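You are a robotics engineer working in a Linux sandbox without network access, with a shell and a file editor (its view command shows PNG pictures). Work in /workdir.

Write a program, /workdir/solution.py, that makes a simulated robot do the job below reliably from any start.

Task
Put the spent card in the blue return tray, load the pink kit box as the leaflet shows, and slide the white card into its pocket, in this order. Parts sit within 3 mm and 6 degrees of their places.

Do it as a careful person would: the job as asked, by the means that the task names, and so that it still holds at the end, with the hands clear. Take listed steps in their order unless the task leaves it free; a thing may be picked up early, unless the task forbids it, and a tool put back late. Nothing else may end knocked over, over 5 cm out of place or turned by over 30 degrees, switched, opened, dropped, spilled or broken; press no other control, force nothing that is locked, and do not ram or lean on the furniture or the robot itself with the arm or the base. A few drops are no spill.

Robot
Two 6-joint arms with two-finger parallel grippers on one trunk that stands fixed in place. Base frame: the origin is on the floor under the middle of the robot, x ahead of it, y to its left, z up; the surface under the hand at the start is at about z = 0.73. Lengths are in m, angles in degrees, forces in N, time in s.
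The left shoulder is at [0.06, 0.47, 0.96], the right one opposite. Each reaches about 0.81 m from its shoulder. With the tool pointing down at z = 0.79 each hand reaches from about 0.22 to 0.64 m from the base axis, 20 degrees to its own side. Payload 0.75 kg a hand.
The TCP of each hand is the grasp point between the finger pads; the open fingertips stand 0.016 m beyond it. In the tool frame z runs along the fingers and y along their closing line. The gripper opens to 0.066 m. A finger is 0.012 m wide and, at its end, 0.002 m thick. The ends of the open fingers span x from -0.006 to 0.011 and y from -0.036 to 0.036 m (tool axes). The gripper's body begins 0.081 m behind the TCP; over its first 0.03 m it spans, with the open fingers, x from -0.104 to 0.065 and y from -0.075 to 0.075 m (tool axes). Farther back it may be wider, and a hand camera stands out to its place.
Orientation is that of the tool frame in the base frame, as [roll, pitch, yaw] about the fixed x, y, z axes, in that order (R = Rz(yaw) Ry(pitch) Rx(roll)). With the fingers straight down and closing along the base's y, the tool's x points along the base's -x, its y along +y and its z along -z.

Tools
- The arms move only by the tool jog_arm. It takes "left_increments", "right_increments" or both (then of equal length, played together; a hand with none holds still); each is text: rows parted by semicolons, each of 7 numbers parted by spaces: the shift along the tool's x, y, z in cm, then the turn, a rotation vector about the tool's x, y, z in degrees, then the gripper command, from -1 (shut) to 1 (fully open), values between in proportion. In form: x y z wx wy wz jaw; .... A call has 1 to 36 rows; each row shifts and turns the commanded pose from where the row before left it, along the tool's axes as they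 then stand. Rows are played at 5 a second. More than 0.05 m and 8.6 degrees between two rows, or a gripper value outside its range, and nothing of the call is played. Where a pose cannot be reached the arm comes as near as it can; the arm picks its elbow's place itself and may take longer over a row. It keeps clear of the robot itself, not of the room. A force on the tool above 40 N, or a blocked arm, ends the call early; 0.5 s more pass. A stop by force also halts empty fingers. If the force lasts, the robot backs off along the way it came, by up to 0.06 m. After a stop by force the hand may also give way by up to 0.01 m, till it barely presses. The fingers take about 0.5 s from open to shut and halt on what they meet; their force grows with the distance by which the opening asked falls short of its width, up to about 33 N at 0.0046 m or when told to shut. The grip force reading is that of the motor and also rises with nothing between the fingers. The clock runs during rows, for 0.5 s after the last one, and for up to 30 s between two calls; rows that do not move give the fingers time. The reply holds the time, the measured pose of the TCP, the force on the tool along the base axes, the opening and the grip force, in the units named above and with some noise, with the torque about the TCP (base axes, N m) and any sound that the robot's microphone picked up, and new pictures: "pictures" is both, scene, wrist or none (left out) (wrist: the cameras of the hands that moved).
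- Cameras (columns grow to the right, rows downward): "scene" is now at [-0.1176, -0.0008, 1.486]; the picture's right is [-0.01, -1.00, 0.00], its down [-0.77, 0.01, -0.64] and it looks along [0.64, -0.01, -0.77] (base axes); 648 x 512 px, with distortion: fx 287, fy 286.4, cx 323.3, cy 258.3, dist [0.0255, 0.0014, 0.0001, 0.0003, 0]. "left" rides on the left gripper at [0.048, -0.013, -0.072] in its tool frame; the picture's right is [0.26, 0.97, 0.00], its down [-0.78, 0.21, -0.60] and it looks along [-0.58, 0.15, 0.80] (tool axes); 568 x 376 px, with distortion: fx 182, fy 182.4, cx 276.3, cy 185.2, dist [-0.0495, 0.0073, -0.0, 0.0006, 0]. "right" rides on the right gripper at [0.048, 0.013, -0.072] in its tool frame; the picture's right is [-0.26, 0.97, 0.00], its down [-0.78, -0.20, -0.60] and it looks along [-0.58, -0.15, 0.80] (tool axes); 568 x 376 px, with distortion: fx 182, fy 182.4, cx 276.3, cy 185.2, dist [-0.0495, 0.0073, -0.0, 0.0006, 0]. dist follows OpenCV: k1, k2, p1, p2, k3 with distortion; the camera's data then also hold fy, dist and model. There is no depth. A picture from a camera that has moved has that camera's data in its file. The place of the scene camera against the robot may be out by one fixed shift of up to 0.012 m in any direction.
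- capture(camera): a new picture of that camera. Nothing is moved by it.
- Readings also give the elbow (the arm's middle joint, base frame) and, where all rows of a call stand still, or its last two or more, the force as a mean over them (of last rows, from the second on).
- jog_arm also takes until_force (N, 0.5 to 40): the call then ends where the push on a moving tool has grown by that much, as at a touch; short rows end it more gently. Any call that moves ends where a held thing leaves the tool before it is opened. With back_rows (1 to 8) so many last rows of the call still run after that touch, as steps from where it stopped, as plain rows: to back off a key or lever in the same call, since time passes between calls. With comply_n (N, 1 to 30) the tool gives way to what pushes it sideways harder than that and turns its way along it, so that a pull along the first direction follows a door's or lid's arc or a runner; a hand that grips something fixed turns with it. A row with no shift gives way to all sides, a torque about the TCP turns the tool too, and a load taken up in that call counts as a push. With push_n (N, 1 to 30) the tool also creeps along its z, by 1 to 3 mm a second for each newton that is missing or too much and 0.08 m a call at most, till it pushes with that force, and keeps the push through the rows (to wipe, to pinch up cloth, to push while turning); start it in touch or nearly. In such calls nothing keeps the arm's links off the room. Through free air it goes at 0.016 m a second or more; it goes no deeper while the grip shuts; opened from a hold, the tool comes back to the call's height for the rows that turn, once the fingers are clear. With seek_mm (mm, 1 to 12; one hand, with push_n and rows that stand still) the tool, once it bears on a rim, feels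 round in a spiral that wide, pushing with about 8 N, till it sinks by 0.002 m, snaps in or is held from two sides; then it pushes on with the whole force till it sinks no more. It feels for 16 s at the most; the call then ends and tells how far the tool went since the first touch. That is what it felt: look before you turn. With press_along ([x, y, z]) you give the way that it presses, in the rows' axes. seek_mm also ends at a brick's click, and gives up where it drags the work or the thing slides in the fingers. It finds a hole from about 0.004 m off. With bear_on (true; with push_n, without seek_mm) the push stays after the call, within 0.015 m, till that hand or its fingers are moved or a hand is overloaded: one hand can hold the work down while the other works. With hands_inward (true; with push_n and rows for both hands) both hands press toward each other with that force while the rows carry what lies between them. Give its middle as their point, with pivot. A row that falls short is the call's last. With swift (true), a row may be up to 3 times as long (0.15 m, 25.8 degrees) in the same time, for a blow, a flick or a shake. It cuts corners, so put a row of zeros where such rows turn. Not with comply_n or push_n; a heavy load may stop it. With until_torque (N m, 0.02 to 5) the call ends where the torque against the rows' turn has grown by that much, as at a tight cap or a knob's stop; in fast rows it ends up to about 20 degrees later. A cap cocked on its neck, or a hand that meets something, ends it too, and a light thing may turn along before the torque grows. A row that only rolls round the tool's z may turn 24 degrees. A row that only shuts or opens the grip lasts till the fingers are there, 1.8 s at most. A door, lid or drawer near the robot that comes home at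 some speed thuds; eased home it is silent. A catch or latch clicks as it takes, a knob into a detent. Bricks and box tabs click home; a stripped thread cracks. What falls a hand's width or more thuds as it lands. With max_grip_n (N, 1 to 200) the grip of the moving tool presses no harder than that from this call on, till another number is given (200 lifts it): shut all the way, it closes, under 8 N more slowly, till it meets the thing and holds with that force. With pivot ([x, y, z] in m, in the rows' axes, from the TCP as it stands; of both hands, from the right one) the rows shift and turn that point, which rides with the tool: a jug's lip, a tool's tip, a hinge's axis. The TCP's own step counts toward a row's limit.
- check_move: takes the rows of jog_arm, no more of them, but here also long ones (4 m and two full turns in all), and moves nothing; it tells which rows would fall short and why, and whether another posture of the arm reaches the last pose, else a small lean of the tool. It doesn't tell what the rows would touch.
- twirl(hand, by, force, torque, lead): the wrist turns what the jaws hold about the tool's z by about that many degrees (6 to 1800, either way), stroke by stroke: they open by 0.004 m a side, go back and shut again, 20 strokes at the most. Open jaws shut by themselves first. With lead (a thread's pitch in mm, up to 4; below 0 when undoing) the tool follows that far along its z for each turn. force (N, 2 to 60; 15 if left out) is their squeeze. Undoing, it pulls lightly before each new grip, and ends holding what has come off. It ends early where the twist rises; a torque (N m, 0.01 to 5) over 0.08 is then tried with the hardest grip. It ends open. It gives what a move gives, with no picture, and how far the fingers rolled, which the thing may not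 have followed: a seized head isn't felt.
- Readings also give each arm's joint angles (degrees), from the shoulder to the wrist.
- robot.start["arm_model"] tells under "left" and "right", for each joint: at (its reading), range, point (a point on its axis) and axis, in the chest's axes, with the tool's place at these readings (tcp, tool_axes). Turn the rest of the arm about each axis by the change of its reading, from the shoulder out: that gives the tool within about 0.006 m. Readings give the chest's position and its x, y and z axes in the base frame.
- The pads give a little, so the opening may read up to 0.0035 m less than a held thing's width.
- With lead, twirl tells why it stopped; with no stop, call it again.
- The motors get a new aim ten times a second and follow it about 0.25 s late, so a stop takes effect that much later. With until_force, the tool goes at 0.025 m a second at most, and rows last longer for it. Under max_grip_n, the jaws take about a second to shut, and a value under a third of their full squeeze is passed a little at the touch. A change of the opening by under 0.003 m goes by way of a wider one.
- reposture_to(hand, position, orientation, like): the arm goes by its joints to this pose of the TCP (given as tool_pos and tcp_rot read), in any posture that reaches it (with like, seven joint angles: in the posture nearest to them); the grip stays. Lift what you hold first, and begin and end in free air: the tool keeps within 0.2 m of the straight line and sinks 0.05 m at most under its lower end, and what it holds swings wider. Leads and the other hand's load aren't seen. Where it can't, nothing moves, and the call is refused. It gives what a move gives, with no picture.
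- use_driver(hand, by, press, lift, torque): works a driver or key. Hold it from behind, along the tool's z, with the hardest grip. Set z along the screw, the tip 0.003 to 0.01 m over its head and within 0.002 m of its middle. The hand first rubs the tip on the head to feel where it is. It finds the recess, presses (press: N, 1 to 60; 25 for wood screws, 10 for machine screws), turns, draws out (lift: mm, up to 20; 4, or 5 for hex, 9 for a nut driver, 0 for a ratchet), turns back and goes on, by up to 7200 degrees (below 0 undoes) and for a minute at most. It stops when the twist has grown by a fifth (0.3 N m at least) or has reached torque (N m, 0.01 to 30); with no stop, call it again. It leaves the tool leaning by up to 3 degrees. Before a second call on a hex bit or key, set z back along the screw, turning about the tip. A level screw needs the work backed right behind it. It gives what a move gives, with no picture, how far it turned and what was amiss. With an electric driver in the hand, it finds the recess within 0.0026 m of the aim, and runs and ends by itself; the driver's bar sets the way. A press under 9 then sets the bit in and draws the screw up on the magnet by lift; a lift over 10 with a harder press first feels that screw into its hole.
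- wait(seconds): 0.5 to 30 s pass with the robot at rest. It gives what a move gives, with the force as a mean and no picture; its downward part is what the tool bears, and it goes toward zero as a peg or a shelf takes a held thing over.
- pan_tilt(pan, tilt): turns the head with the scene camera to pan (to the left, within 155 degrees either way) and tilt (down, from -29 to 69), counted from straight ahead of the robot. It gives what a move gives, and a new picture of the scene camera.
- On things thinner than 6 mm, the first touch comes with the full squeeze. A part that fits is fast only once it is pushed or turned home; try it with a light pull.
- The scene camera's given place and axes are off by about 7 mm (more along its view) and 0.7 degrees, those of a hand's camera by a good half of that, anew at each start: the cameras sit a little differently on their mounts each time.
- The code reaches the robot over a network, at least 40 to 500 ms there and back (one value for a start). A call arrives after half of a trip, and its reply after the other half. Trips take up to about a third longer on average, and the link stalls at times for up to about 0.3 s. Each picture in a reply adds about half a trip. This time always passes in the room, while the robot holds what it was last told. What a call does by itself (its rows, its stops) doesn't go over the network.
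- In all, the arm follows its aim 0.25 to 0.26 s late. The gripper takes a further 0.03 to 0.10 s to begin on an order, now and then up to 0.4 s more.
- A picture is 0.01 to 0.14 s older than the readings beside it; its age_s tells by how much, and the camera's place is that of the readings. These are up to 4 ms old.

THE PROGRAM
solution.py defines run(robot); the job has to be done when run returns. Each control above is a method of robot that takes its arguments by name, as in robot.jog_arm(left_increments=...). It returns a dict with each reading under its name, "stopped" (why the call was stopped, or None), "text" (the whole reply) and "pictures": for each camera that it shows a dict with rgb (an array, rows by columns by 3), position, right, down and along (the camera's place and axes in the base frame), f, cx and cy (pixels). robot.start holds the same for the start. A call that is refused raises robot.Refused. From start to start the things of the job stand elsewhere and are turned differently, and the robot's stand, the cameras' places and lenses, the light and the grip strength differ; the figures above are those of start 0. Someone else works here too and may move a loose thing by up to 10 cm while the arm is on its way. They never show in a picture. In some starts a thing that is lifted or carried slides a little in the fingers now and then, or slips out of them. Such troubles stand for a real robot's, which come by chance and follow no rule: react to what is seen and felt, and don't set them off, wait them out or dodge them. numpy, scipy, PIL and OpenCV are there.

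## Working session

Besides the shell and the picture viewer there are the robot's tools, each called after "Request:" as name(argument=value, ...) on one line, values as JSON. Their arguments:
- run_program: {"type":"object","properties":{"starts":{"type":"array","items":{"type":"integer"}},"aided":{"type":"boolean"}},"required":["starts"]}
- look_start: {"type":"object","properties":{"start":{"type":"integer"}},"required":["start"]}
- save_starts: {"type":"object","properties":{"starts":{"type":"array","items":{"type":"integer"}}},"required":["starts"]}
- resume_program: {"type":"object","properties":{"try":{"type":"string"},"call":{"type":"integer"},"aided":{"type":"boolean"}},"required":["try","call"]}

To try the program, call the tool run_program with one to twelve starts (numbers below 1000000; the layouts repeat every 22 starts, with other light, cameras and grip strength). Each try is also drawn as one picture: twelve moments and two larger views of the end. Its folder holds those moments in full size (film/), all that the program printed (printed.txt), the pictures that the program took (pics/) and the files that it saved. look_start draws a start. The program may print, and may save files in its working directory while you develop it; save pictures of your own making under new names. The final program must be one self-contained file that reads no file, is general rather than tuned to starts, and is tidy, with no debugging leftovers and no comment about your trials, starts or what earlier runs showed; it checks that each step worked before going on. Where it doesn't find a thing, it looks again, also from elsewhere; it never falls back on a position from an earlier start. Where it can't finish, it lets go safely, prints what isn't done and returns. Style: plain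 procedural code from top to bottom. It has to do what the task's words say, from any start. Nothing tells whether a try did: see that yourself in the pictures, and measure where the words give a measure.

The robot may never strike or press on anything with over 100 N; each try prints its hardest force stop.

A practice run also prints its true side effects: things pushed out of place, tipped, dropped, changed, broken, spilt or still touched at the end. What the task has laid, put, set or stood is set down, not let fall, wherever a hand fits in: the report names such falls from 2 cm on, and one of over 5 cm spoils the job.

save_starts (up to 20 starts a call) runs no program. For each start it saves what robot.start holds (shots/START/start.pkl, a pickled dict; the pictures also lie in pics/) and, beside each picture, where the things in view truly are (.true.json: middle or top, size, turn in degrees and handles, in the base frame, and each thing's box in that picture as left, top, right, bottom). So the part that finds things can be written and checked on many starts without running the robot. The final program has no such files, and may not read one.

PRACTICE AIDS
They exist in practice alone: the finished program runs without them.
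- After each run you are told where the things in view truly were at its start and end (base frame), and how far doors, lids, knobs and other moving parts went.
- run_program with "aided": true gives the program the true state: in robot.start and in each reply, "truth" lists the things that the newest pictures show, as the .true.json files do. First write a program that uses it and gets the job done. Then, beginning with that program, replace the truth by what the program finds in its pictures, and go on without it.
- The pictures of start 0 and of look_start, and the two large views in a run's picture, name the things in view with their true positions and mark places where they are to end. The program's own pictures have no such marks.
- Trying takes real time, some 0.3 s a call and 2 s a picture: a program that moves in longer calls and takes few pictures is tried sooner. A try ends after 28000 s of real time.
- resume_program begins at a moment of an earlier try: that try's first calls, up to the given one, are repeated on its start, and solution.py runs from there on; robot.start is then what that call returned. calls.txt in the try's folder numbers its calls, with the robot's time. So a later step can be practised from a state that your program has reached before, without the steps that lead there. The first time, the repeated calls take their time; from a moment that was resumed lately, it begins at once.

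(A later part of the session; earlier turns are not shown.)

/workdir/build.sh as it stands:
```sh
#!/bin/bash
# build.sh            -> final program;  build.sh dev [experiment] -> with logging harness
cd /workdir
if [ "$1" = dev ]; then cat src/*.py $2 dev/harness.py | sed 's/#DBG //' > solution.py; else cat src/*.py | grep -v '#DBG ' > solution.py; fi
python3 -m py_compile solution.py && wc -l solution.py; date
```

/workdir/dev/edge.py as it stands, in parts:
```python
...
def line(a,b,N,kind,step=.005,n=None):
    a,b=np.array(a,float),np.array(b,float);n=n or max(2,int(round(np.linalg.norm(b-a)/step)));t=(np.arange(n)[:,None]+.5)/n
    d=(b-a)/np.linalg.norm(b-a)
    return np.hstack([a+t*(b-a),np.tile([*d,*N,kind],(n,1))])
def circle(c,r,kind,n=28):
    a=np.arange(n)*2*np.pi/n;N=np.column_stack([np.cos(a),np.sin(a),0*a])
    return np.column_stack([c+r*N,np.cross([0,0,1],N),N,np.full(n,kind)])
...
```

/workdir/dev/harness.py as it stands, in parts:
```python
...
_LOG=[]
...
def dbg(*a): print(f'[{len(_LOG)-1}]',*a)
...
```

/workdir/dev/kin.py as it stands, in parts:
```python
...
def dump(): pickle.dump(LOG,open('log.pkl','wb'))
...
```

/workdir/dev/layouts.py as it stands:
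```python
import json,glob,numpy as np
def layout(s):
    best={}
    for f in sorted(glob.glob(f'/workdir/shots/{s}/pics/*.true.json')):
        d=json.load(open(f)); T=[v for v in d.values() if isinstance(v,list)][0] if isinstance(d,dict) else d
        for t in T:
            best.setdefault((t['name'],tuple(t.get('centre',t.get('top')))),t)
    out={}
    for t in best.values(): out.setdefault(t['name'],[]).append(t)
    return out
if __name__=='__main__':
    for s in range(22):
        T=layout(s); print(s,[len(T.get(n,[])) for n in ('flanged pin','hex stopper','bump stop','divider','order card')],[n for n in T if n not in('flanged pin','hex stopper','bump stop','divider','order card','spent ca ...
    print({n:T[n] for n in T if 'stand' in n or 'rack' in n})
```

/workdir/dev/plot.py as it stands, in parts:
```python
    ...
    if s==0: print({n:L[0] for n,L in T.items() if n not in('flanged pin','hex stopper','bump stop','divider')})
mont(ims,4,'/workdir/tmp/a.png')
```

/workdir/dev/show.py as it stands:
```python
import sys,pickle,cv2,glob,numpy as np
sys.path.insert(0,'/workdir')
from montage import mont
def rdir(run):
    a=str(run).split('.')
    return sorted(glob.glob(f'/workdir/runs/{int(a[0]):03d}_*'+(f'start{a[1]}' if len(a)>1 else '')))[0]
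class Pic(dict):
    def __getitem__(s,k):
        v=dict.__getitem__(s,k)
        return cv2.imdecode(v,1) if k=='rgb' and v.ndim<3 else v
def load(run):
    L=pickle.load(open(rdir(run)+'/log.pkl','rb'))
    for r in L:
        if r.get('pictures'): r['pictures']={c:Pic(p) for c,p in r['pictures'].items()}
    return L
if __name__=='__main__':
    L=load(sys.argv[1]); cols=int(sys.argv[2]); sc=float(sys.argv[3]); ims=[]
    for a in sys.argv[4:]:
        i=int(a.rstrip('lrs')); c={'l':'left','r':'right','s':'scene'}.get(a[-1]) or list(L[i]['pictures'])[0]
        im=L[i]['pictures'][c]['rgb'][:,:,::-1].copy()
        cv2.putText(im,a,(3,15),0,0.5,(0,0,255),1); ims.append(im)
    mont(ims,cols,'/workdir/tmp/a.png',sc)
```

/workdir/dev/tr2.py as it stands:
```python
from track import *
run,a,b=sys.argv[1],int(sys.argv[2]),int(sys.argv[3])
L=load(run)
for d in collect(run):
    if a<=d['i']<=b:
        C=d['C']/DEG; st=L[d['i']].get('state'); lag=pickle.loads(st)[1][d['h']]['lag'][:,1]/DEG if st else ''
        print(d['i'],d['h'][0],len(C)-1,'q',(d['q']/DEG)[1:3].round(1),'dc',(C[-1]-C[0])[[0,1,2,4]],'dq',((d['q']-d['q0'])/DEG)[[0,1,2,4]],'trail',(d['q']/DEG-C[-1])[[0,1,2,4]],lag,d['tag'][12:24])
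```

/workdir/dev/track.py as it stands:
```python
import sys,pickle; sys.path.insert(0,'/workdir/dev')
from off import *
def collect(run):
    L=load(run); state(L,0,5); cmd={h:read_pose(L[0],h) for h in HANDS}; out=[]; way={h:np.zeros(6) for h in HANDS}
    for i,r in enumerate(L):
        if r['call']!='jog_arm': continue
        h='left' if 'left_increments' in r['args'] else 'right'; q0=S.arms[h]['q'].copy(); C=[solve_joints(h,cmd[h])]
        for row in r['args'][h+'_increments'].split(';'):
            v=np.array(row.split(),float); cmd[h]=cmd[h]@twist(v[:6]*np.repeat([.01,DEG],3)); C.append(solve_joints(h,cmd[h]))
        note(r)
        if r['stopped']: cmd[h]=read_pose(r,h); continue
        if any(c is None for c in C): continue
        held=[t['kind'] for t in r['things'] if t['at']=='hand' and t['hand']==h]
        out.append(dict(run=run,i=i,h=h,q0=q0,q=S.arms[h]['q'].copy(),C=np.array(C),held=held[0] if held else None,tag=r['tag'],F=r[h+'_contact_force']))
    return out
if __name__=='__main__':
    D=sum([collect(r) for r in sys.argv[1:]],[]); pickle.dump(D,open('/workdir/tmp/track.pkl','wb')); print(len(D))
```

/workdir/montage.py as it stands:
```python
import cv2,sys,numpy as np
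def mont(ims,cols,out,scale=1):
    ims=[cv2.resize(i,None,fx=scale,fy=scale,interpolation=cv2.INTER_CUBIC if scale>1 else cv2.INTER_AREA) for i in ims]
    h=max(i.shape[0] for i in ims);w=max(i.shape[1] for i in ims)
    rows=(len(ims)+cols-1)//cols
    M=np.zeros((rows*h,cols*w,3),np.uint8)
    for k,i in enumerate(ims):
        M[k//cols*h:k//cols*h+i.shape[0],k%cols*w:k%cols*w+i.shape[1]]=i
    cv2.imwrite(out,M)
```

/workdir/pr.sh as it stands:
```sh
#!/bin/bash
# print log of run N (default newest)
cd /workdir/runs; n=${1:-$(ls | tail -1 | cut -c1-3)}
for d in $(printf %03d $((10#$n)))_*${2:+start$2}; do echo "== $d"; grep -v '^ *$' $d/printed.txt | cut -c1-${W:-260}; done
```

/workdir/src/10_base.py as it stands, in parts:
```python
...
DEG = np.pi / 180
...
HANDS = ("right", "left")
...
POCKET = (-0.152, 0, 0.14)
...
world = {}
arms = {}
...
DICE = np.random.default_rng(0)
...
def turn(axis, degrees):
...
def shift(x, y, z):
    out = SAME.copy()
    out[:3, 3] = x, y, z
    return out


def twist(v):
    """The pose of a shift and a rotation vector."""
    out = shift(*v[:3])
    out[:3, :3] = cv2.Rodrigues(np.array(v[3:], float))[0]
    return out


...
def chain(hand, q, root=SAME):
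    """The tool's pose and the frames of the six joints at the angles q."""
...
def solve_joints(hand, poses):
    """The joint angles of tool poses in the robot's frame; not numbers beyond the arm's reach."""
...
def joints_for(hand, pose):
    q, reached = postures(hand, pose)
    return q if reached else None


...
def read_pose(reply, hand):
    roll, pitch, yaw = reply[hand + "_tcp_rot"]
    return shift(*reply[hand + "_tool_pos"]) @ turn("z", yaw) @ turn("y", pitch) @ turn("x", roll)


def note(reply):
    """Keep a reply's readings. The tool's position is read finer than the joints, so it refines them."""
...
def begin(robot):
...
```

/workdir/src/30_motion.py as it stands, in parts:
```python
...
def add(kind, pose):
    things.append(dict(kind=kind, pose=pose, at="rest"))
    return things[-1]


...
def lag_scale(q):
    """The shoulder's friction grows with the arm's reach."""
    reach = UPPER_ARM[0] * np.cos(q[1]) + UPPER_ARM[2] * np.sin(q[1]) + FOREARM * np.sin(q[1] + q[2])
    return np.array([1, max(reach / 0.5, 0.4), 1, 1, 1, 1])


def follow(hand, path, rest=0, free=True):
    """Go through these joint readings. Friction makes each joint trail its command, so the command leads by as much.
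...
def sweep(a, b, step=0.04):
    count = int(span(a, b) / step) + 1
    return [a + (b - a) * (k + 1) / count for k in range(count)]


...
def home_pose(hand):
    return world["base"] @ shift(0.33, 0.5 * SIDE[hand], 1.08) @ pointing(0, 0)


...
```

```bash
cd /workdir && export OPENBLAS_NUM_THREADS=1 && python3 dev/tr2.py 15.28 94 114 | cut -c1-170; python3 - <<'EOF'
import sys; sys.path.insert(0,'dev')
from show import load
L=load('15.28')
for i in range(99,108):
    r=L[i]
    if r['call']=='jog_arm': print(i,r['t'],r['right_contact_force'],r['right_joint angles'],r['right_tool_pos'],[l for l in r['text'].split('\n') if not l.startswith(('left_','right_','chest','head','t:'))])
print(L[103]['args'])
import collections,re
c=collections.Counter()
for run in ('15.28','15.41','15.40','15.38'):
  for r in load(run):
    if r['call']=='jog_arm':
        for l in r['text'].split('\n'):
            if not l.startswith(('left_','right_','chest','head','t:')): c[re.sub(r'[-\d.]+','#',l)[:250]]+=1
for k,v in c.items(): print(v,k)
EOF
```

```text
94 r 36 q [36.  48.6] dc [ 47.77   0.69 -55.84 -39.93] dq [ 47.5   -1.52 -54.29 -39.78] trail [-0.04  0.01  0.79 -0.  ] [-0.09  2.09] travel<hover
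95 r 10 q [59.2 37.2] dc [ 5.77 22.41 -9.45  4.46] dq [  5.62  23.2  -11.38   5.82] trail [-0.19  0.79 -1.14  1.36] [-0.09  2.09] travel<hover
97 r 5 q [63.3 30.6] dc [ 0.15  4.74 -8.07  5.17] dq [ 0.07  4.13 -6.64  4.15] trail [-0.27  0.17  0.29  0.34]  glide<lower<
99 r 2 q [64.7 27.8] dc [-0.01  1.29 -2.53  1.25] dq [ 0.06  1.44 -2.73  1.35] trail [-0.2   0.32  0.09  0.45]  glide<settle
100 r 1 q [65.1 27.2] dc [ 0.    0.19 -0.44  0.25] dq [ 0.02  0.32 -0.68  0.35] trail [-0.19  0.46 -0.16  0.54]  glide<settle
101 r 2 q [65.4 26.8] dc [-0.    0.13  0.94 -0.81] dq [-0.01  0.28 -0.34  0.03] trail [-0.19  0.61 -1.43  1.39]  glide<lower<
103 r 7 q [65.2 26. ] dc [ 0.06  1.66  0.35 -1.77] dq [ 0.12 -0.15 -0.83 -1.11] trail [-0.14 -1.2  -2.62  2.05]  glide<lower<
104 r 10 q [65.8 27.2] dc [ 0.    0.06  0.07 -0.13] dq [-0.01  0.6   1.21 -1.29] trail [-0.15 -0.66 -1.48  0.89]  glide<lower<
106 r 4 q [61.9 35.1] dc [ 0.12 -7.9   7.6  -4.21] dq [ 0.04 -3.86  7.91 -4.01] trail [-0.23  3.39 -1.18  1.09]  glide<lower<
108 r 1 q [61.1 37.1] dc [ 0.02 -1.05  2.45 -2.12] dq [ 0.01 -0.8   2.   -1.9 ] trail [-0.24  3.63 -1.63  1.31]  glide<settle
109 r 1 q [60.7 37.4] dc [-0.   -0.5   0.51 -0.26] dq [ 0.02 -0.4   0.28 -0.02] trail [-0.22  3.74 -1.85  1.56]  glide<settle
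110 r 7 q [61.6 39.4] dc [-0.    4.36  1.39 -2.62] dq [ 0.04  0.87  1.99 -3.29] trail [-0.18  0.24 -1.25  0.89]  glide<lower<
112 r 4 q [61.6 39.5] dc [0. 0. 0. 0.] dq [ 0.01  0.03  0.12 -0.09] trail [-0.17  0.28 -1.13  0.79] [-0.02  2.7 ] en_and_withd
113 r 7 q [52.  50.5] dc [  0.35 -12.14  10.93  -1.56] dq [ 0.31 -9.59 11.   -1.5 ] trail [-0.21  2.83 -1.06  0.85]  glide<open_a
99 220.7 [-12.1, -13.2, -1.4] [46.2, 64.7, 0.0, 27.8, -6.3, 37.6, 12.2] [0.5876, 0.0616, 0.8923] ["right joints allow a turn about the tool's z of: [160.0, -180.0]"]
100 221.7 [-7.1, -7.2, -0.2] [46.3, 65.1, 0.0, 27.2, -5.5, 38.0, 11.7] [0.5868, 0.0633, 0.8924] ["right joints allow a turn about the tool's z of: [160.0, -180.0]"]
101 222.9 [-12.2, -13.7, -0.1] [46.3, 65.3, 0.0, 26.8, -5.5, 38.0, 11.8] [0.5871, 0.0635, 0.8912] ["right joints allow a turn about the tool's z of: [160.0, -180.0]"]
103 225.7 [-13.1, -13.7, 3.7] [46.4, 65.2, 0.0, 26.0, -6.2, 36.9, 12.2] [0.59, 0.0671, 0.903] ["right joints allow a turn about the tool's z of: [160.0, -180.0]"]
104 228.5 [-2.4, -2.1, 4.0] [46.4, 65.8, 0.0, 27.2, -6.5, 35.6, 12.4] [0.5897, 0.0663, 0.8891] ["right joints allow a turn about the tool's z of: [160.0, -180.0]"]
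106 230.7 [14.3, 14.6, -2.9] [46.4, 61.9, 0.0, 35.1, -7.2, 31.6, 13.5] [0.5844, 0.0616, 0.8878] ["right joints allow a turn about the tool's z of: [160.0, -190.0]"]
{'right_increments': '0.09102 0.01090 0.12895 -0.03806 0.03489 -0.11891 -1.00000; 0.27392 -0.03749 0.23656 0.05066 0.03088 -0.03893 -1.00000; 0.27350 -0.03691 0.23683 0.05023 0.03065 -0.03938 -1.00000; 0.28320 0.04810 0.23275 -0.00019 0.03427 -0.08114 -1.00000; 0.27270 -0.03578 0.23736 0.04941 0.03024 -0.04022 -1.00000; 0.27232 -0.03522 0.23763 0.04901 0.03005 -0.04062 -1.00000; 0.00000 0.00000 0.00000 0.00000 0.00000 0.00000 -1.00000'}
801 right joints allow a turn about the tool's z of: [#, #]
650 left joints allow a turn about the tool's z of: [#, #]
495 stops so far: #, the hardest at # N
4 stopped in row # (right hand): the force on the tool passed its limit at # N (the readings are from after the stop); the commanded pose is now the measured one
3 the left forearm leant on something, up to # N
4 left hand out of reach, approached as far as the arm can: row # (row #: the arm would meet the robot's body; short by # m and # degrees)
6 stopped in row # (left hand): the force on the tool passed its limit at # N (the readings are from after the stop); the commanded pose is now the measured one
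2 stopped in row # (left hand): the held thing left the tool; the commanded pose is now the measured one
1 heard: thud
1 stopped in row # (right hand): the held thing left the tool; the commanded pose is now the measured one
```

```bash
cd /workdir && export OPENBLAS_NUM_THREADS=1 && cat dev/plot.py; cat > dev/tr3.py <<'EOF'
from track import *
from plot import *
ims=[]
for run,h in (('15.28','right'),('15.41','right'),('15.40','left')):
    D=[d for d in collect(run) if d['h']==h and not np.isnan(d['C']).any()]
    i=np.array([d['i'] for d in D]); q=np.array([d['q'] for d in D]); c=np.array([d['C'][-1] for d in D])
    tr=(q-c)/DEG
    pickle.dump((i,q,c),open(f'/workdir/tmp/tr_{run}.pkl','wb'))
    im=np.full((330,1500,3),255,np.uint8)
    for v in range(-6,7,2): cv2.line(im,(0,165-v*25),(1500,165-v*25),(220,220,220) if v else (0,0,0)); cv2.putText(im,str(v),(0,165-v*25),0,.4,(0,0,0))
    sx=1480/i.max()
    for k in range(0,i.max(),50): cv2.putText(im,str(k),(int(15+k*sx),325),0,.4,(0,0,0))
    for k in range(len(i)):
        x=int(15+i[k]*sx); near=q[k,2]<45*DEG
        cv2.circle(im,(x,int(165-tr[k,1]*25)),3 if near else 1,(255,0,0),-1); cv2.circle(im,(x,int(165-tr[k,2]*25)),3 if near else 1,(0,0,255),-1)
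    ims.append(im)
cv2.imwrite('/workdir/tmp/a.png',np.vstack(ims))
EOF
python3 dev/tr3.py
```

```text
import sys; sys.path.insert(0,'/workdir/dev'); sys.path.insert(0,'/workdir')
from layouts import layout
import numpy as np,cv2
from montage import mont
ims=[]
for s in range(22):
    T=layout(s); im=np.full((230,400,3),255,np.uint8); k=300
    P=lambda x,y:(int(200-y*k),int(225-(x-.15)*k))
    def rect(c,sz,yaw,col):
        R=np.array([[np.cos(np.radians(yaw)),-np.sin(np.radians(yaw))],[np.sin(np.radians(yaw)),np.cos(np.radians(yaw))]])
        pts=[P(*(np.array(c[:2])+R@np.array([a*sz[0]/2,b*sz[1]/2]))) for a,b in((1,1),(1,-1),(-1,-1),(-1,1))]
        cv2.polylines(im,[np.array(pts)],True,col,1)
    for n,L in T.items():
        for t in L:
            if 'centre' not in t: continue
            col={'flanged pin':(128,128,128),'hex stopper':(0,180,220),'bump stop':(0,0,0),'divider':(200,80,0),'return tray':(255,0,0),'kit box':(180,0,220)}.get(n,(0,160,0))
            if n in('flanged pin','hex stopper','bump stop'): cv2.circle(im,P(*t['centre'][:2]),int(t['size'][0]/2*k+.5),col,-1)
            else: rect(t['centre'],t['size'],t['yaw'],col)
    cv2.line(im,P(.17,.6),P(.17,-.6),(0,0,0),1)
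    cv2.putText(im,str(s),(3,15),0,.5,(0,0,255),1); ims.append(im)
    if s==0: print({n:L[0] for n,L in T.items() if n not in('flanged pin','hex stopper','bump stop','divider')})
mont(ims,4,'/workdir/tmp/a.png')
{'spent card': {'name': 'spent card', 'centre': [0.418, 0.0, 0.907], 'size': [0.21, 0.001, 0.074], 'yaw': -90.0, 'tilt': 2, 'foot_top_z': [0.87, 0.944], 'box': [88, 130, 273, 199]}, 'blue return tray': {'name': 'blue return tray', 'top': [0.713, -0.406, 0.733], 'size': [0.223, 0.098], 'yaw': -120.0}, 'order card': {'name': 'order card', 'centre': [0.474, 0.329, 0.775], 'size': [0.21, 0.001, 0.074], 'yaw': -4.0, 'tilt': 1, 'foot_top_z': [0.738, 0.812], 'box': [362, 137, 412, 188]}, 'kit box': {'name': 'kit box', 'centre': [0.564, 0.0, 0.844], 'size': [0.396, 0.308, 0.148], 'yaw': -90.0, 'tilt': 0, 'foot_top_z': [0.77, 0.917], 'box': [3, 96, 334, 294]}, 'picking tray': {'name': 'picking tray', 'centre': [0.47, -0.365, 0.735], 'size': [0.215, 0.185, 0.01], 'yaw': -90.0, 'tilt': 0, 'foot_top_z': [0.73, 0.74], 'box': [-17, 28, 91, 128]}, 'slotted stand': {'name': 'slotted stand', 'centre': [0.478, 0.379, 0.745], 'size': [0.15, 0.17, 0.03], 'yaw': -94.0, 'tilt': 0, 'foot_top_z': [0.73, 0.76], 'box': [353, 141, 388, 175]}}
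```

View /workdir/tmp/a.png

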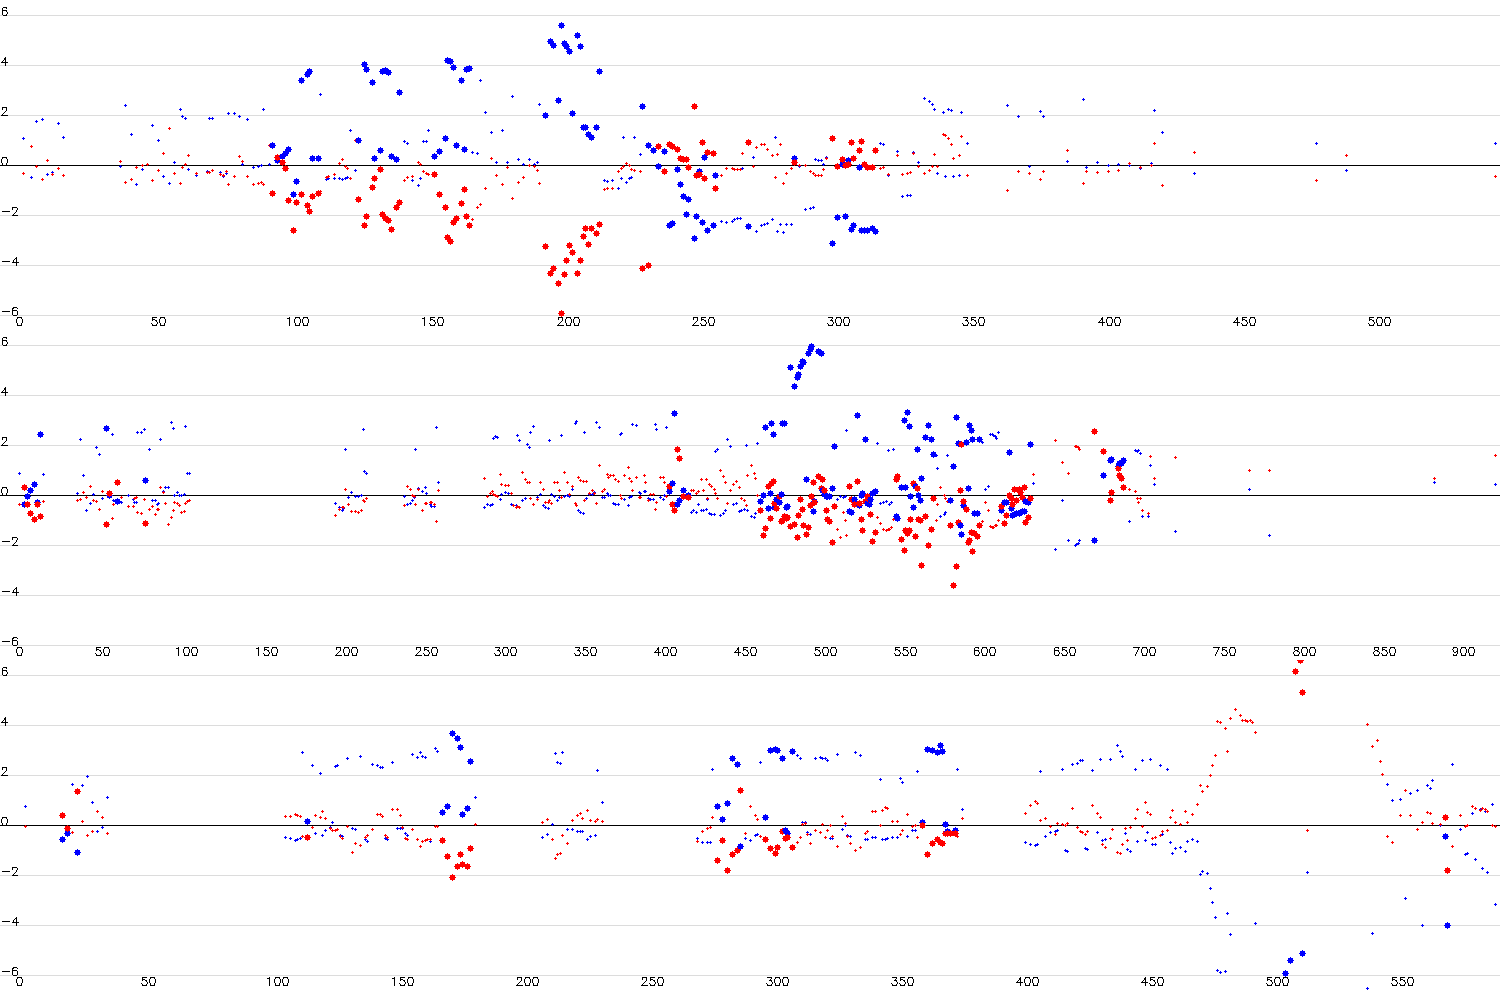

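```bash
cd /workdir && export OPENBLAS_NUM_THREADS=1 && cat > dev/tr4.py <<'EOF'
from track import *
from scipy.optimize import least_squares
def seg(run,h,a,b):
    D=[d for d in collect(run) if d['h']==h and not np.isnan(d['C']).any() and a<=d['i']<b and d['tag'].startswith('play<follow')]
    rows=[]
    for d in D:
        C=d['C']; way=np.zeros(6)
        for k in range(1,len(C)):
            m=np.abs(C[k]-C[k-1])>0.03*DEG; way=np.where(m,np.sign(C[k]-C[k-1]),way)
        ok=(np.abs(d['q']-d['q0'])>0.3*DEG)&(np.sign(d['q']-d['q0'])==way)
        if 'travel' in d['tag']: ok&=np.abs(C[-1]-C[max(len(C)-6,0)])>2.5*DEG
        rows.append((chain(h,C[-1])[0],d['q'],way,ok,d['held'] is not None and 'card' not in d['held'],d['i']))
    P=np.array([r[0] for r in rows]); q=np.array([r[1] for r in rows]); way=np.array([r[2] for r in rows]); ok=np.array([r[3] for r in rows]); held=np.array([r[4] for r in rows])
    sc=np.array([lag_scale(x) for x in q])
    def res(p,useG=True):
        G=shift(.35,0,.9)@twist(p[:6]*[1e-3,1e-3,1e-3,DEG,DEG,DEG]*useG)@shift(-.35,0,-.9)
        c=solve_joints(h,G@P); tr=(q-c)/DEG
        m=(np.where(way>0,p[6:12],p[12:18])+held[:,None]*np.array([0,p[18],p[19],0,0,0]))*sc
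        return np.nan_to_num(tr-m,nan=3)*ok
    for useG in (False,True):
        f=least_squares(lambda p:np.r_[res(p,useG).ravel(),p[:6]*.01],np.zeros(20),loss='soft_l1',f_scale=.2); r=res(f.x,useG)
        print(run,h,a,b,len(q),'rms',np.sqrt((r**2).sum(0)/ok.sum(0)),'G',f.x[:6],'\n     up',f.x[6:12],'down',f.x[12:18],'load',f.x[18:])
seg('15.28','right',0,237); seg('15.28','right',238,325); seg('15.28','left',0,999); seg('15.41','right',0,415); seg('15.41','left',0,999); seg('15.40','right',0,999); seg('15.40','left',0,400); seg('15.38','right',0,999)
EOF
python3 dev/tr4.py
```

```text
15.28 right 0 237 128 rms [0.23 0.58 1.15 0.52 0.88 0.45] G [0. 0. 0. 0. 0. 0.] 
     up [-0.1  -0.33 -0.64  0.07  0.42 -0.46] down [0.02 2.4  0.1  0.26 0.85 0.11] load [ 0.85 -1.61]
15.28 right 0 237 128 rms [0.15 0.51 0.99 0.3  0.56 0.33] G [ 1.42  2.24  7.23  0.47 -0.51  0.24] 
     up [-0.24 -0.17  0.11 -0.16 -0.17 -0.06] down [-0.02  2.57  1.05 -0.02  0.2   0.26] load [ 0.5  -0.38]
15.28 right 238 325 57 rms [0.14 0.42 0.54 2.34 0.37 1.44] G [0. 0. 0. 0. 0. 0.] 
     up [ 0.   -2.43 -0.19  0.17 -0.49 -1.83] down [ 0.07 -0.15  0.33 -0.01 -0.43  0.1 ] load [0.31 0.32]
15.28 right 238 325 57 rms [0.15 0.37 0.57 0.13 0.38 0.21] G [ 1.88  3.08 30.21  2.31 -2.77  0.06] 
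     up [ 0.    0.67 -0.31 -0.26 -0.27 -0.18] down [ 0.23  3.03  0.31 -0.05 -0.14  0.08] load [-0.02  0.54]
15.28 left 0 999 72 rms [0.5  0.38 0.62 0.7  0.37 0.56] G [0. 0. 0. 0. 0. 0.] 
     up [ 0.89 -0.71 -0.52 -0.63  0.28  0.25] down [ 0.23  1.63  0.22 -0.07  0.73  0.58] load [0.15 0.01]
15.28 left 0 999 72 rms [0.12 0.34 0.58 0.24 0.37 0.23] G [ 0.77 -1.22 11.72 -1.07 -0.63  0.16] 
     up [-0.22  0.44 -0.57 -0.23  0.3   0.2 ] down [0.14 2.76 0.12 0.11 0.73 0.54] load [0.07 0.12]
15.41 right 0 415 141 rms [0.16 0.24 0.39 0.5  0.25 0.46] G [0. 0. 0. 0. 0. 0.] 
     up [-0.18 -0.18 -0.36 -0.48  0.02 -0.1 ] down [-0.09  2.29  0.32 -0.19  0.41  0.29] load [0.18 0.05]
15.41 right 0 415 141 rms [0.12 0.2  0.34 0.4  0.26 0.42] G [ 0.25  0.38  3.69  0.07 -0.63  0.18] 
     up [-0.27  0.17 -0.17  0.02 -0.12 -0.17] down [-0.08  2.68  0.41  0.35  0.29  0.19] load [ 0.15 -0.06]
15.41 left 0 999 204 rms [0.35 0.49 0.86 0.53 0.59 0.48] G [0. 0. 0. 0. 0. 0.] 
     up [ 0.15 -0.52 -0.16 -0.83 -0.21  0.26] down [ 0.39  1.63  0.69 -0.57  0.36  0.67] load [ 0.85 -1.27]
15.41 left 0 999 204 rms [0.14 0.39 0.63 0.43 0.42 0.42] G [ 1.76 -2.78  7.28 -1.05 -0.71 -0.17] 
     up [ 0.03 -0.15 -0.02 -0.35  0.09 -0.08] down [ 0.36  2.16  0.99 -0.04  0.51  0.37] load [0.31 0.04]
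15.40 right 0 999 112 rms [0.27 0.27 0.41 0.41 0.29 0.39] G [0. 0. 0. 0. 0. 0.] 
     up [-0.18 -0.13 -0.42  0.16  0.16 -0.4 ] down [-0.17  2.17  0.1   0.53  0.57  0.03] load [ 0.27 -0.28]
15.40 right 0 999 112 rms [0.16 0.19 0.31 0.3  0.22 0.26] G [ 1.69  2.78  7.88  0.59 -0.63 -0.02] 
     up [-0.29  0.22 -0.04 -0.11 -0.13 -0.37] down [-0.03  2.64  0.8   0.25  0.25  0.  ] load [0.27 0.03]
15.40 left 0 400 142 rms [0.54 0.32 0.5  0.87 0.39 0.77] G [0. 0. 0. 0. 0. 0.] 
     up [ 0.02 -0.55 -0.23 -1.02 -0.04  0.36] down [ 0.17  2.    0.43 -0.51  0.43  0.69] load [ 0.39 -0.39]
15.40 left 0 400 142 rms [0.1  0.29 0.51 0.6  0.37 0.57] G [ 1.2  -1.93 12.58 -0.97 -1.08 -0.16] 
     up [-0.03  0.43  0.08 -0.42 -0.23  0.01] down [ 0.2   2.99  0.84 -0.25  0.22  0.26] load [0.24 0.04]
15.38 right 0 999 75 rms [0.41 0.32 0.5  0.81 0.34 0.49] G [0. 0. 0. 0. 0. 0.] 
     up [-0.26 -0.31 -0.71  0.59  0.23 -0.71] down [-0.49  2.23 -0.43  1.16  0.69 -0.21] load [ 0.05 -0.38]
15.38 right 0 999 75 rms [0.15 0.26 0.31 0.39 0.31 0.23] G [ 2.16  3.54 12.93  1.34 -0.53 -0.05] 
     up [-0.14  0.26 -0.23 -0.41  0.01 -0.08] down [ 0.29  2.86  0.81 -0.18  0.44  0.13] load [0.3  0.09]
```

```bash
cd /workdir && cat > dev/e10.py <<'EOF'

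def sync(hand):
    r = _LOG[-1] if hand + "_tool_pos" in _LOG[-1] else next(r for r in reversed(_LOG) if hand + "_tool_pos" in r)
    t0 = r['t']
    reply = note(world["robot"].reposture_to(hand=hand, position=r[hand + "_tool_pos"], orientation=r[hand + "_tcp_rot"], like=r[hand + "_joint angles"]))
    arms[hand]["command"] = read_pose(r, hand)
    dbg('SYNC', hand, t0, reply['t'], r[hand + "_tool_pos"], r[hand + "_tcp_rot"], r[hand + "_joint angles"], '\n', reply['text'][:900] if t0 < 1 else (reply[hand + "_tool_pos"], reply[hand + "_tcp_rot"], reply[hand + "_joint angles"]))

def run(robot):
    begin(robot)
    for hand in HANDS:
        sync(hand)
    add("spent card", shift(*POCKET) @ turn("z", 90))
    for hand in HANDS:
        follow(hand, sweep(arms[hand]["q"], joints_for(hand, home_pose(hand))), rest=1)
    hand = "right"
    for centre in ((20, 10, 110, 0, 60, 0), (30, 35, 60, 0, 50, 0), (35, 50, 30, 0, 30, 0), (35, 52, 22, 0, 20, 0)):
        c = np.array(centre) * DEG
        follow(hand, sweep(arms[hand]["q"], c), rest=2)
        for k in range(22):
            q = c + DICE.normal(size=6) * DEG * np.array([1, 1, 2, 2, 2, 2]) * (1, 0.5, 1.5)[k % 3]
            follow(hand, sweep(arms[hand]["q"], q, 0.004), rest=1)
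            if k % 2:
                note(robot.wait(seconds=1.0))
    dbg(robot.check_move(right_increments="0 0 0 0 0 0 1")['text'])
    dbg(robot.check_move(right_increments="0 0 20 0 0 0 1")['text'])
EOF
./build.sh dev dev/e10.py
```

```text
1896 solution.py
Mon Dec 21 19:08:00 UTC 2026
```

Request:
run_program(starts=[28])

```text
start 28: the program ran to its end; ended at 101 s after 41 calls; force stops 1, the hardest at 48 N; side effects: kb box is still touched; picture: runs/016_start28/film.png
truly, at the start (base frame, m): spent card middle [0.368, -0.05, 0.907], turned -90.0 degrees; blue return tray top [0.623, -0.458, 0.733], turned -105.0 degrees; divider middle [0.584, 0.328, 0.786], turned -117.0 degrees; divider middle [0.561, 0.283, 0.786], turned -117.0 degrees; flanged pin middle [0.442, -0.381, 0.759], turned 11.0 degrees; flanged pin middle [0.293, -0.395, 0.755], turned 101.0 degrees; flanged pin middle [0.306, -0.223, 0.755], turned -144.0 degrees; hex stopper middle [0.282, -0.301, 0.747], turned 166.0 degrees; hex stopper middle [0.458, -0.57, 0.747], turned 86.0 degrees; hex stopper middle [0.287, -0.077, 0.747], turned 70.0 degrees; bump stop middle [0.421, -0.48, 0.757], turned -102.0 degrees; bump stop middle [0.304, -0.568, 0.753], turned -83.0 degrees; order card middle [0.538, 0.238, 0.775], turned -27.0 degrees; kit box middle [0.514, -0.05, 0.844], turned -90.0 degrees; picking tray middle [0.42, -0.415, 0.735], turned -90.0 degrees; slotted stand middle [0.561, 0.283, 0.745], turned -117.0 degrees
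truly, at the end (base frame, m): spent card middle [0.381, -0.051, 0.907], turned -90.0 degrees; blue return tray top [0.623, -0.458, 0.733], turned -105.0 degrees; divider middle [0.584, 0.328, 0.786], turned -117.0 degrees; divider middle [0.561, 0.283, 0.786], turned -117.0 degrees; flanged pin middle [0.442, -0.381, 0.759], turned 11.0 degrees; flanged pin middle [0.293, -0.395, 0.755], turned 101.0 degrees; flanged pin middle [0.306, -0.223, 0.755], turned -144.0 degrees; hex stopper middle [0.282, -0.301, 0.747], turned 166.0 degrees; hex stopper middle [0.458, -0.57, 0.747], turned 86.0 degrees; hex stopper middle [0.287, -0.077, 0.747], turned 70.0 degrees; bump stop middle [0.421, -0.48, 0.757], turned -102.0 degrees; bump stop middle [0.304, -0.568, 0.753], turned -83.0 degrees; order card middle [0.538, 0.238, 0.775], turned -27.0 degrees; kit box middle [0.528, -0.049, 0.844], turned -90.0 degrees; return tray middle [0.623, -0.458, 0.752], turned -105.0 degrees; picking tray middle [0.42, -0.415, 0.735], turned -90.0 degrees
```

```bash
cd /workdir && export OPENBLAS_NUM_THREADS=1 && ./pr.sh 16 28 | grep -v -E "^(left|right)_(cont|mom|grip|fing|elb|mean)|^chest|^head" | cut -c1-250 | head -50
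```

```text
== 016_start28
[3] SYNC right 0.0 1.7 [0.303, -0.2879, 1.0939] [-179.8, -0.5, -179.9] [36.8, -10.0, 0.0, 94.6, 0.1, 95.9, 36.6] 
 t: 1.7
left_tool_pos: [0.3516, 0.0407, 1.0219]
left_tcp_rot: [179.3, -0.5, 179.9]
left_joint angles: [55.8, 36.9, 0.0, 42.1, 0.1, 101.9, 55.7]
right_tool_pos: [0.3029, -0.288, 1.0938]
right_tcp_rot: [-179.7, -0.5, -179.9]
right_joint angles: [36.8, -9.9, 0.0, 94.7, 0.1, 95.9, 36.6]
[4] SYNC left 1.7 2.7 [0.3516, 0.0407, 1.0219] [179.3, -0.5, 179.9] [55.8, 36.9, 0.0, 42.1, 0.1, 101.9, 55.7] 
 ([0.3516, 0.0406, 1.0185], [178.9, -0.8, 179.9], [55.8, 37.3, 0.0, 42.1, 0.1, 102.1, 55.7])
Traceback (most recent call last):
  File "solution.py", line 1875, in run
    try: _main(_Rec(robot))
         ~~~~~^^^^^^^^^^^^^
  File "solution.py", line 1843, in run
    follow(hand, sweep(arms[hand]["q"], c), rest=2)
    ~~~~~~^^^^^^^^^^^^^^^^^^^^^^^^^^^^^^^^^^^^^^^^^
  File "solution.py", line 804, in follow
    play(hand, commands, rest)
    ~~~~^^^^^^^^^^^^^^^^^^^^^^
  File "solution.py", line 774, in play
    raise Trouble(f"the {hand} arm stopped: {reply['stopped']}")
<run_path>.Trouble: the right arm stopped: stopped in row 10 (right hand): the force on the tool passed its limit at 48 N (the readings are from after the stop); the commanded pose is now the measured one
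cpu 0.20587219099999998 wall 73.50121068954468 calls 42 pics 5
```

```bash
cd /workdir && sed -i 's/((20, 10, 110, 0, 60, 0), (30, 35, 60, 0, 50, 0), (35, 50, 30, 0, 30, 0), (35, 52, 22, 0, 20, 0))/((0, 8, 105, 0, 60, 0), (0, 35, 60, 0, 50, 0), (0, 56, 32, 0, 40, 0), (0, 62, 24, 0, 20, 0))/' dev/e10.py && ./build.sh dev dev/e10.py
```

```text
1896 solution.py
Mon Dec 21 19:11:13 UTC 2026
```

Request:
run_program(starts=[28])

```text
start 28: the program ran to its end; ended at 324 s after 128 calls; force stops 1, the hardest at 40 N; side effects: none; picture: runs/017_start28/film.png
truly, at the start (base frame, m): spent card middle [0.368, -0.05, 0.907], turned -90.0 degrees; blue return tray top [0.623, -0.458, 0.733], turned -105.0 degrees; divider middle [0.584, 0.328, 0.786], turned -117.0 degrees; divider middle [0.561, 0.283, 0.786], turned -117.0 degrees; flanged pin middle [0.442, -0.381, 0.759], turned 11.0 degrees; flanged pin middle [0.293, -0.395, 0.755], turned 101.0 degrees; flanged pin middle [0.306, -0.223, 0.755], turned -144.0 degrees; hex stopper middle [0.282, -0.301, 0.747], turned 166.0 degrees; hex stopper middle [0.458, -0.57, 0.747], turned 86.0 degrees; hex stopper middle [0.287, -0.077, 0.747], turned 70.0 degrees; bump stop middle [0.421, -0.48, 0.757], turned -102.0 degrees; bump stop middle [0.304, -0.568, 0.753], turned -83.0 degrees; order card middle [0.538, 0.238, 0.775], turned -27.0 degrees; kit box middle [0.514, -0.05, 0.844], turned -90.0 degrees; picking tray middle [0.42, -0.415, 0.735], turned -90.0 degrees; slotted stand middle [0.561, 0.283, 0.745], turned -117.0 degrees
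truly, at the end (base frame, m): spent card middle [0.368, -0.05, 0.907], turned -90.0 degrees; blue return tray top [0.623, -0.458, 0.733], turned -105.0 degrees; divider middle [0.584, 0.328, 0.786], turned -117.0 degrees; divider middle [0.561, 0.283, 0.786], turned -117.0 degrees; flanged pin middle [0.442, -0.381, 0.759], turned 11.0 degrees; flanged pin middle [0.293, -0.395, 0.755], turned 101.0 degrees; flanged pin middle [0.306, -0.223, 0.755], turned -144.0 degrees; hex stopper middle [0.282, -0.301, 0.747], turned 166.0 degrees; hex stopper middle [0.458, -0.57, 0.747], turned 86.0 degrees; hex stopper middle [0.287, -0.077, 0.747], turned 70.0 degrees; bump stop middle [0.421, -0.48, 0.757], turned -102.0 degrees; bump stop middle [0.304, -0.568, 0.753], turned -83.0 degrees; order card middle [0.538, 0.238, 0.775], turned -27.0 degrees; return tray middle [0.623, -0.458, 0.752], turned -105.0 degrees; leaflet middle [0.823, -0.059, 0.993], turned -91.0 degrees
```

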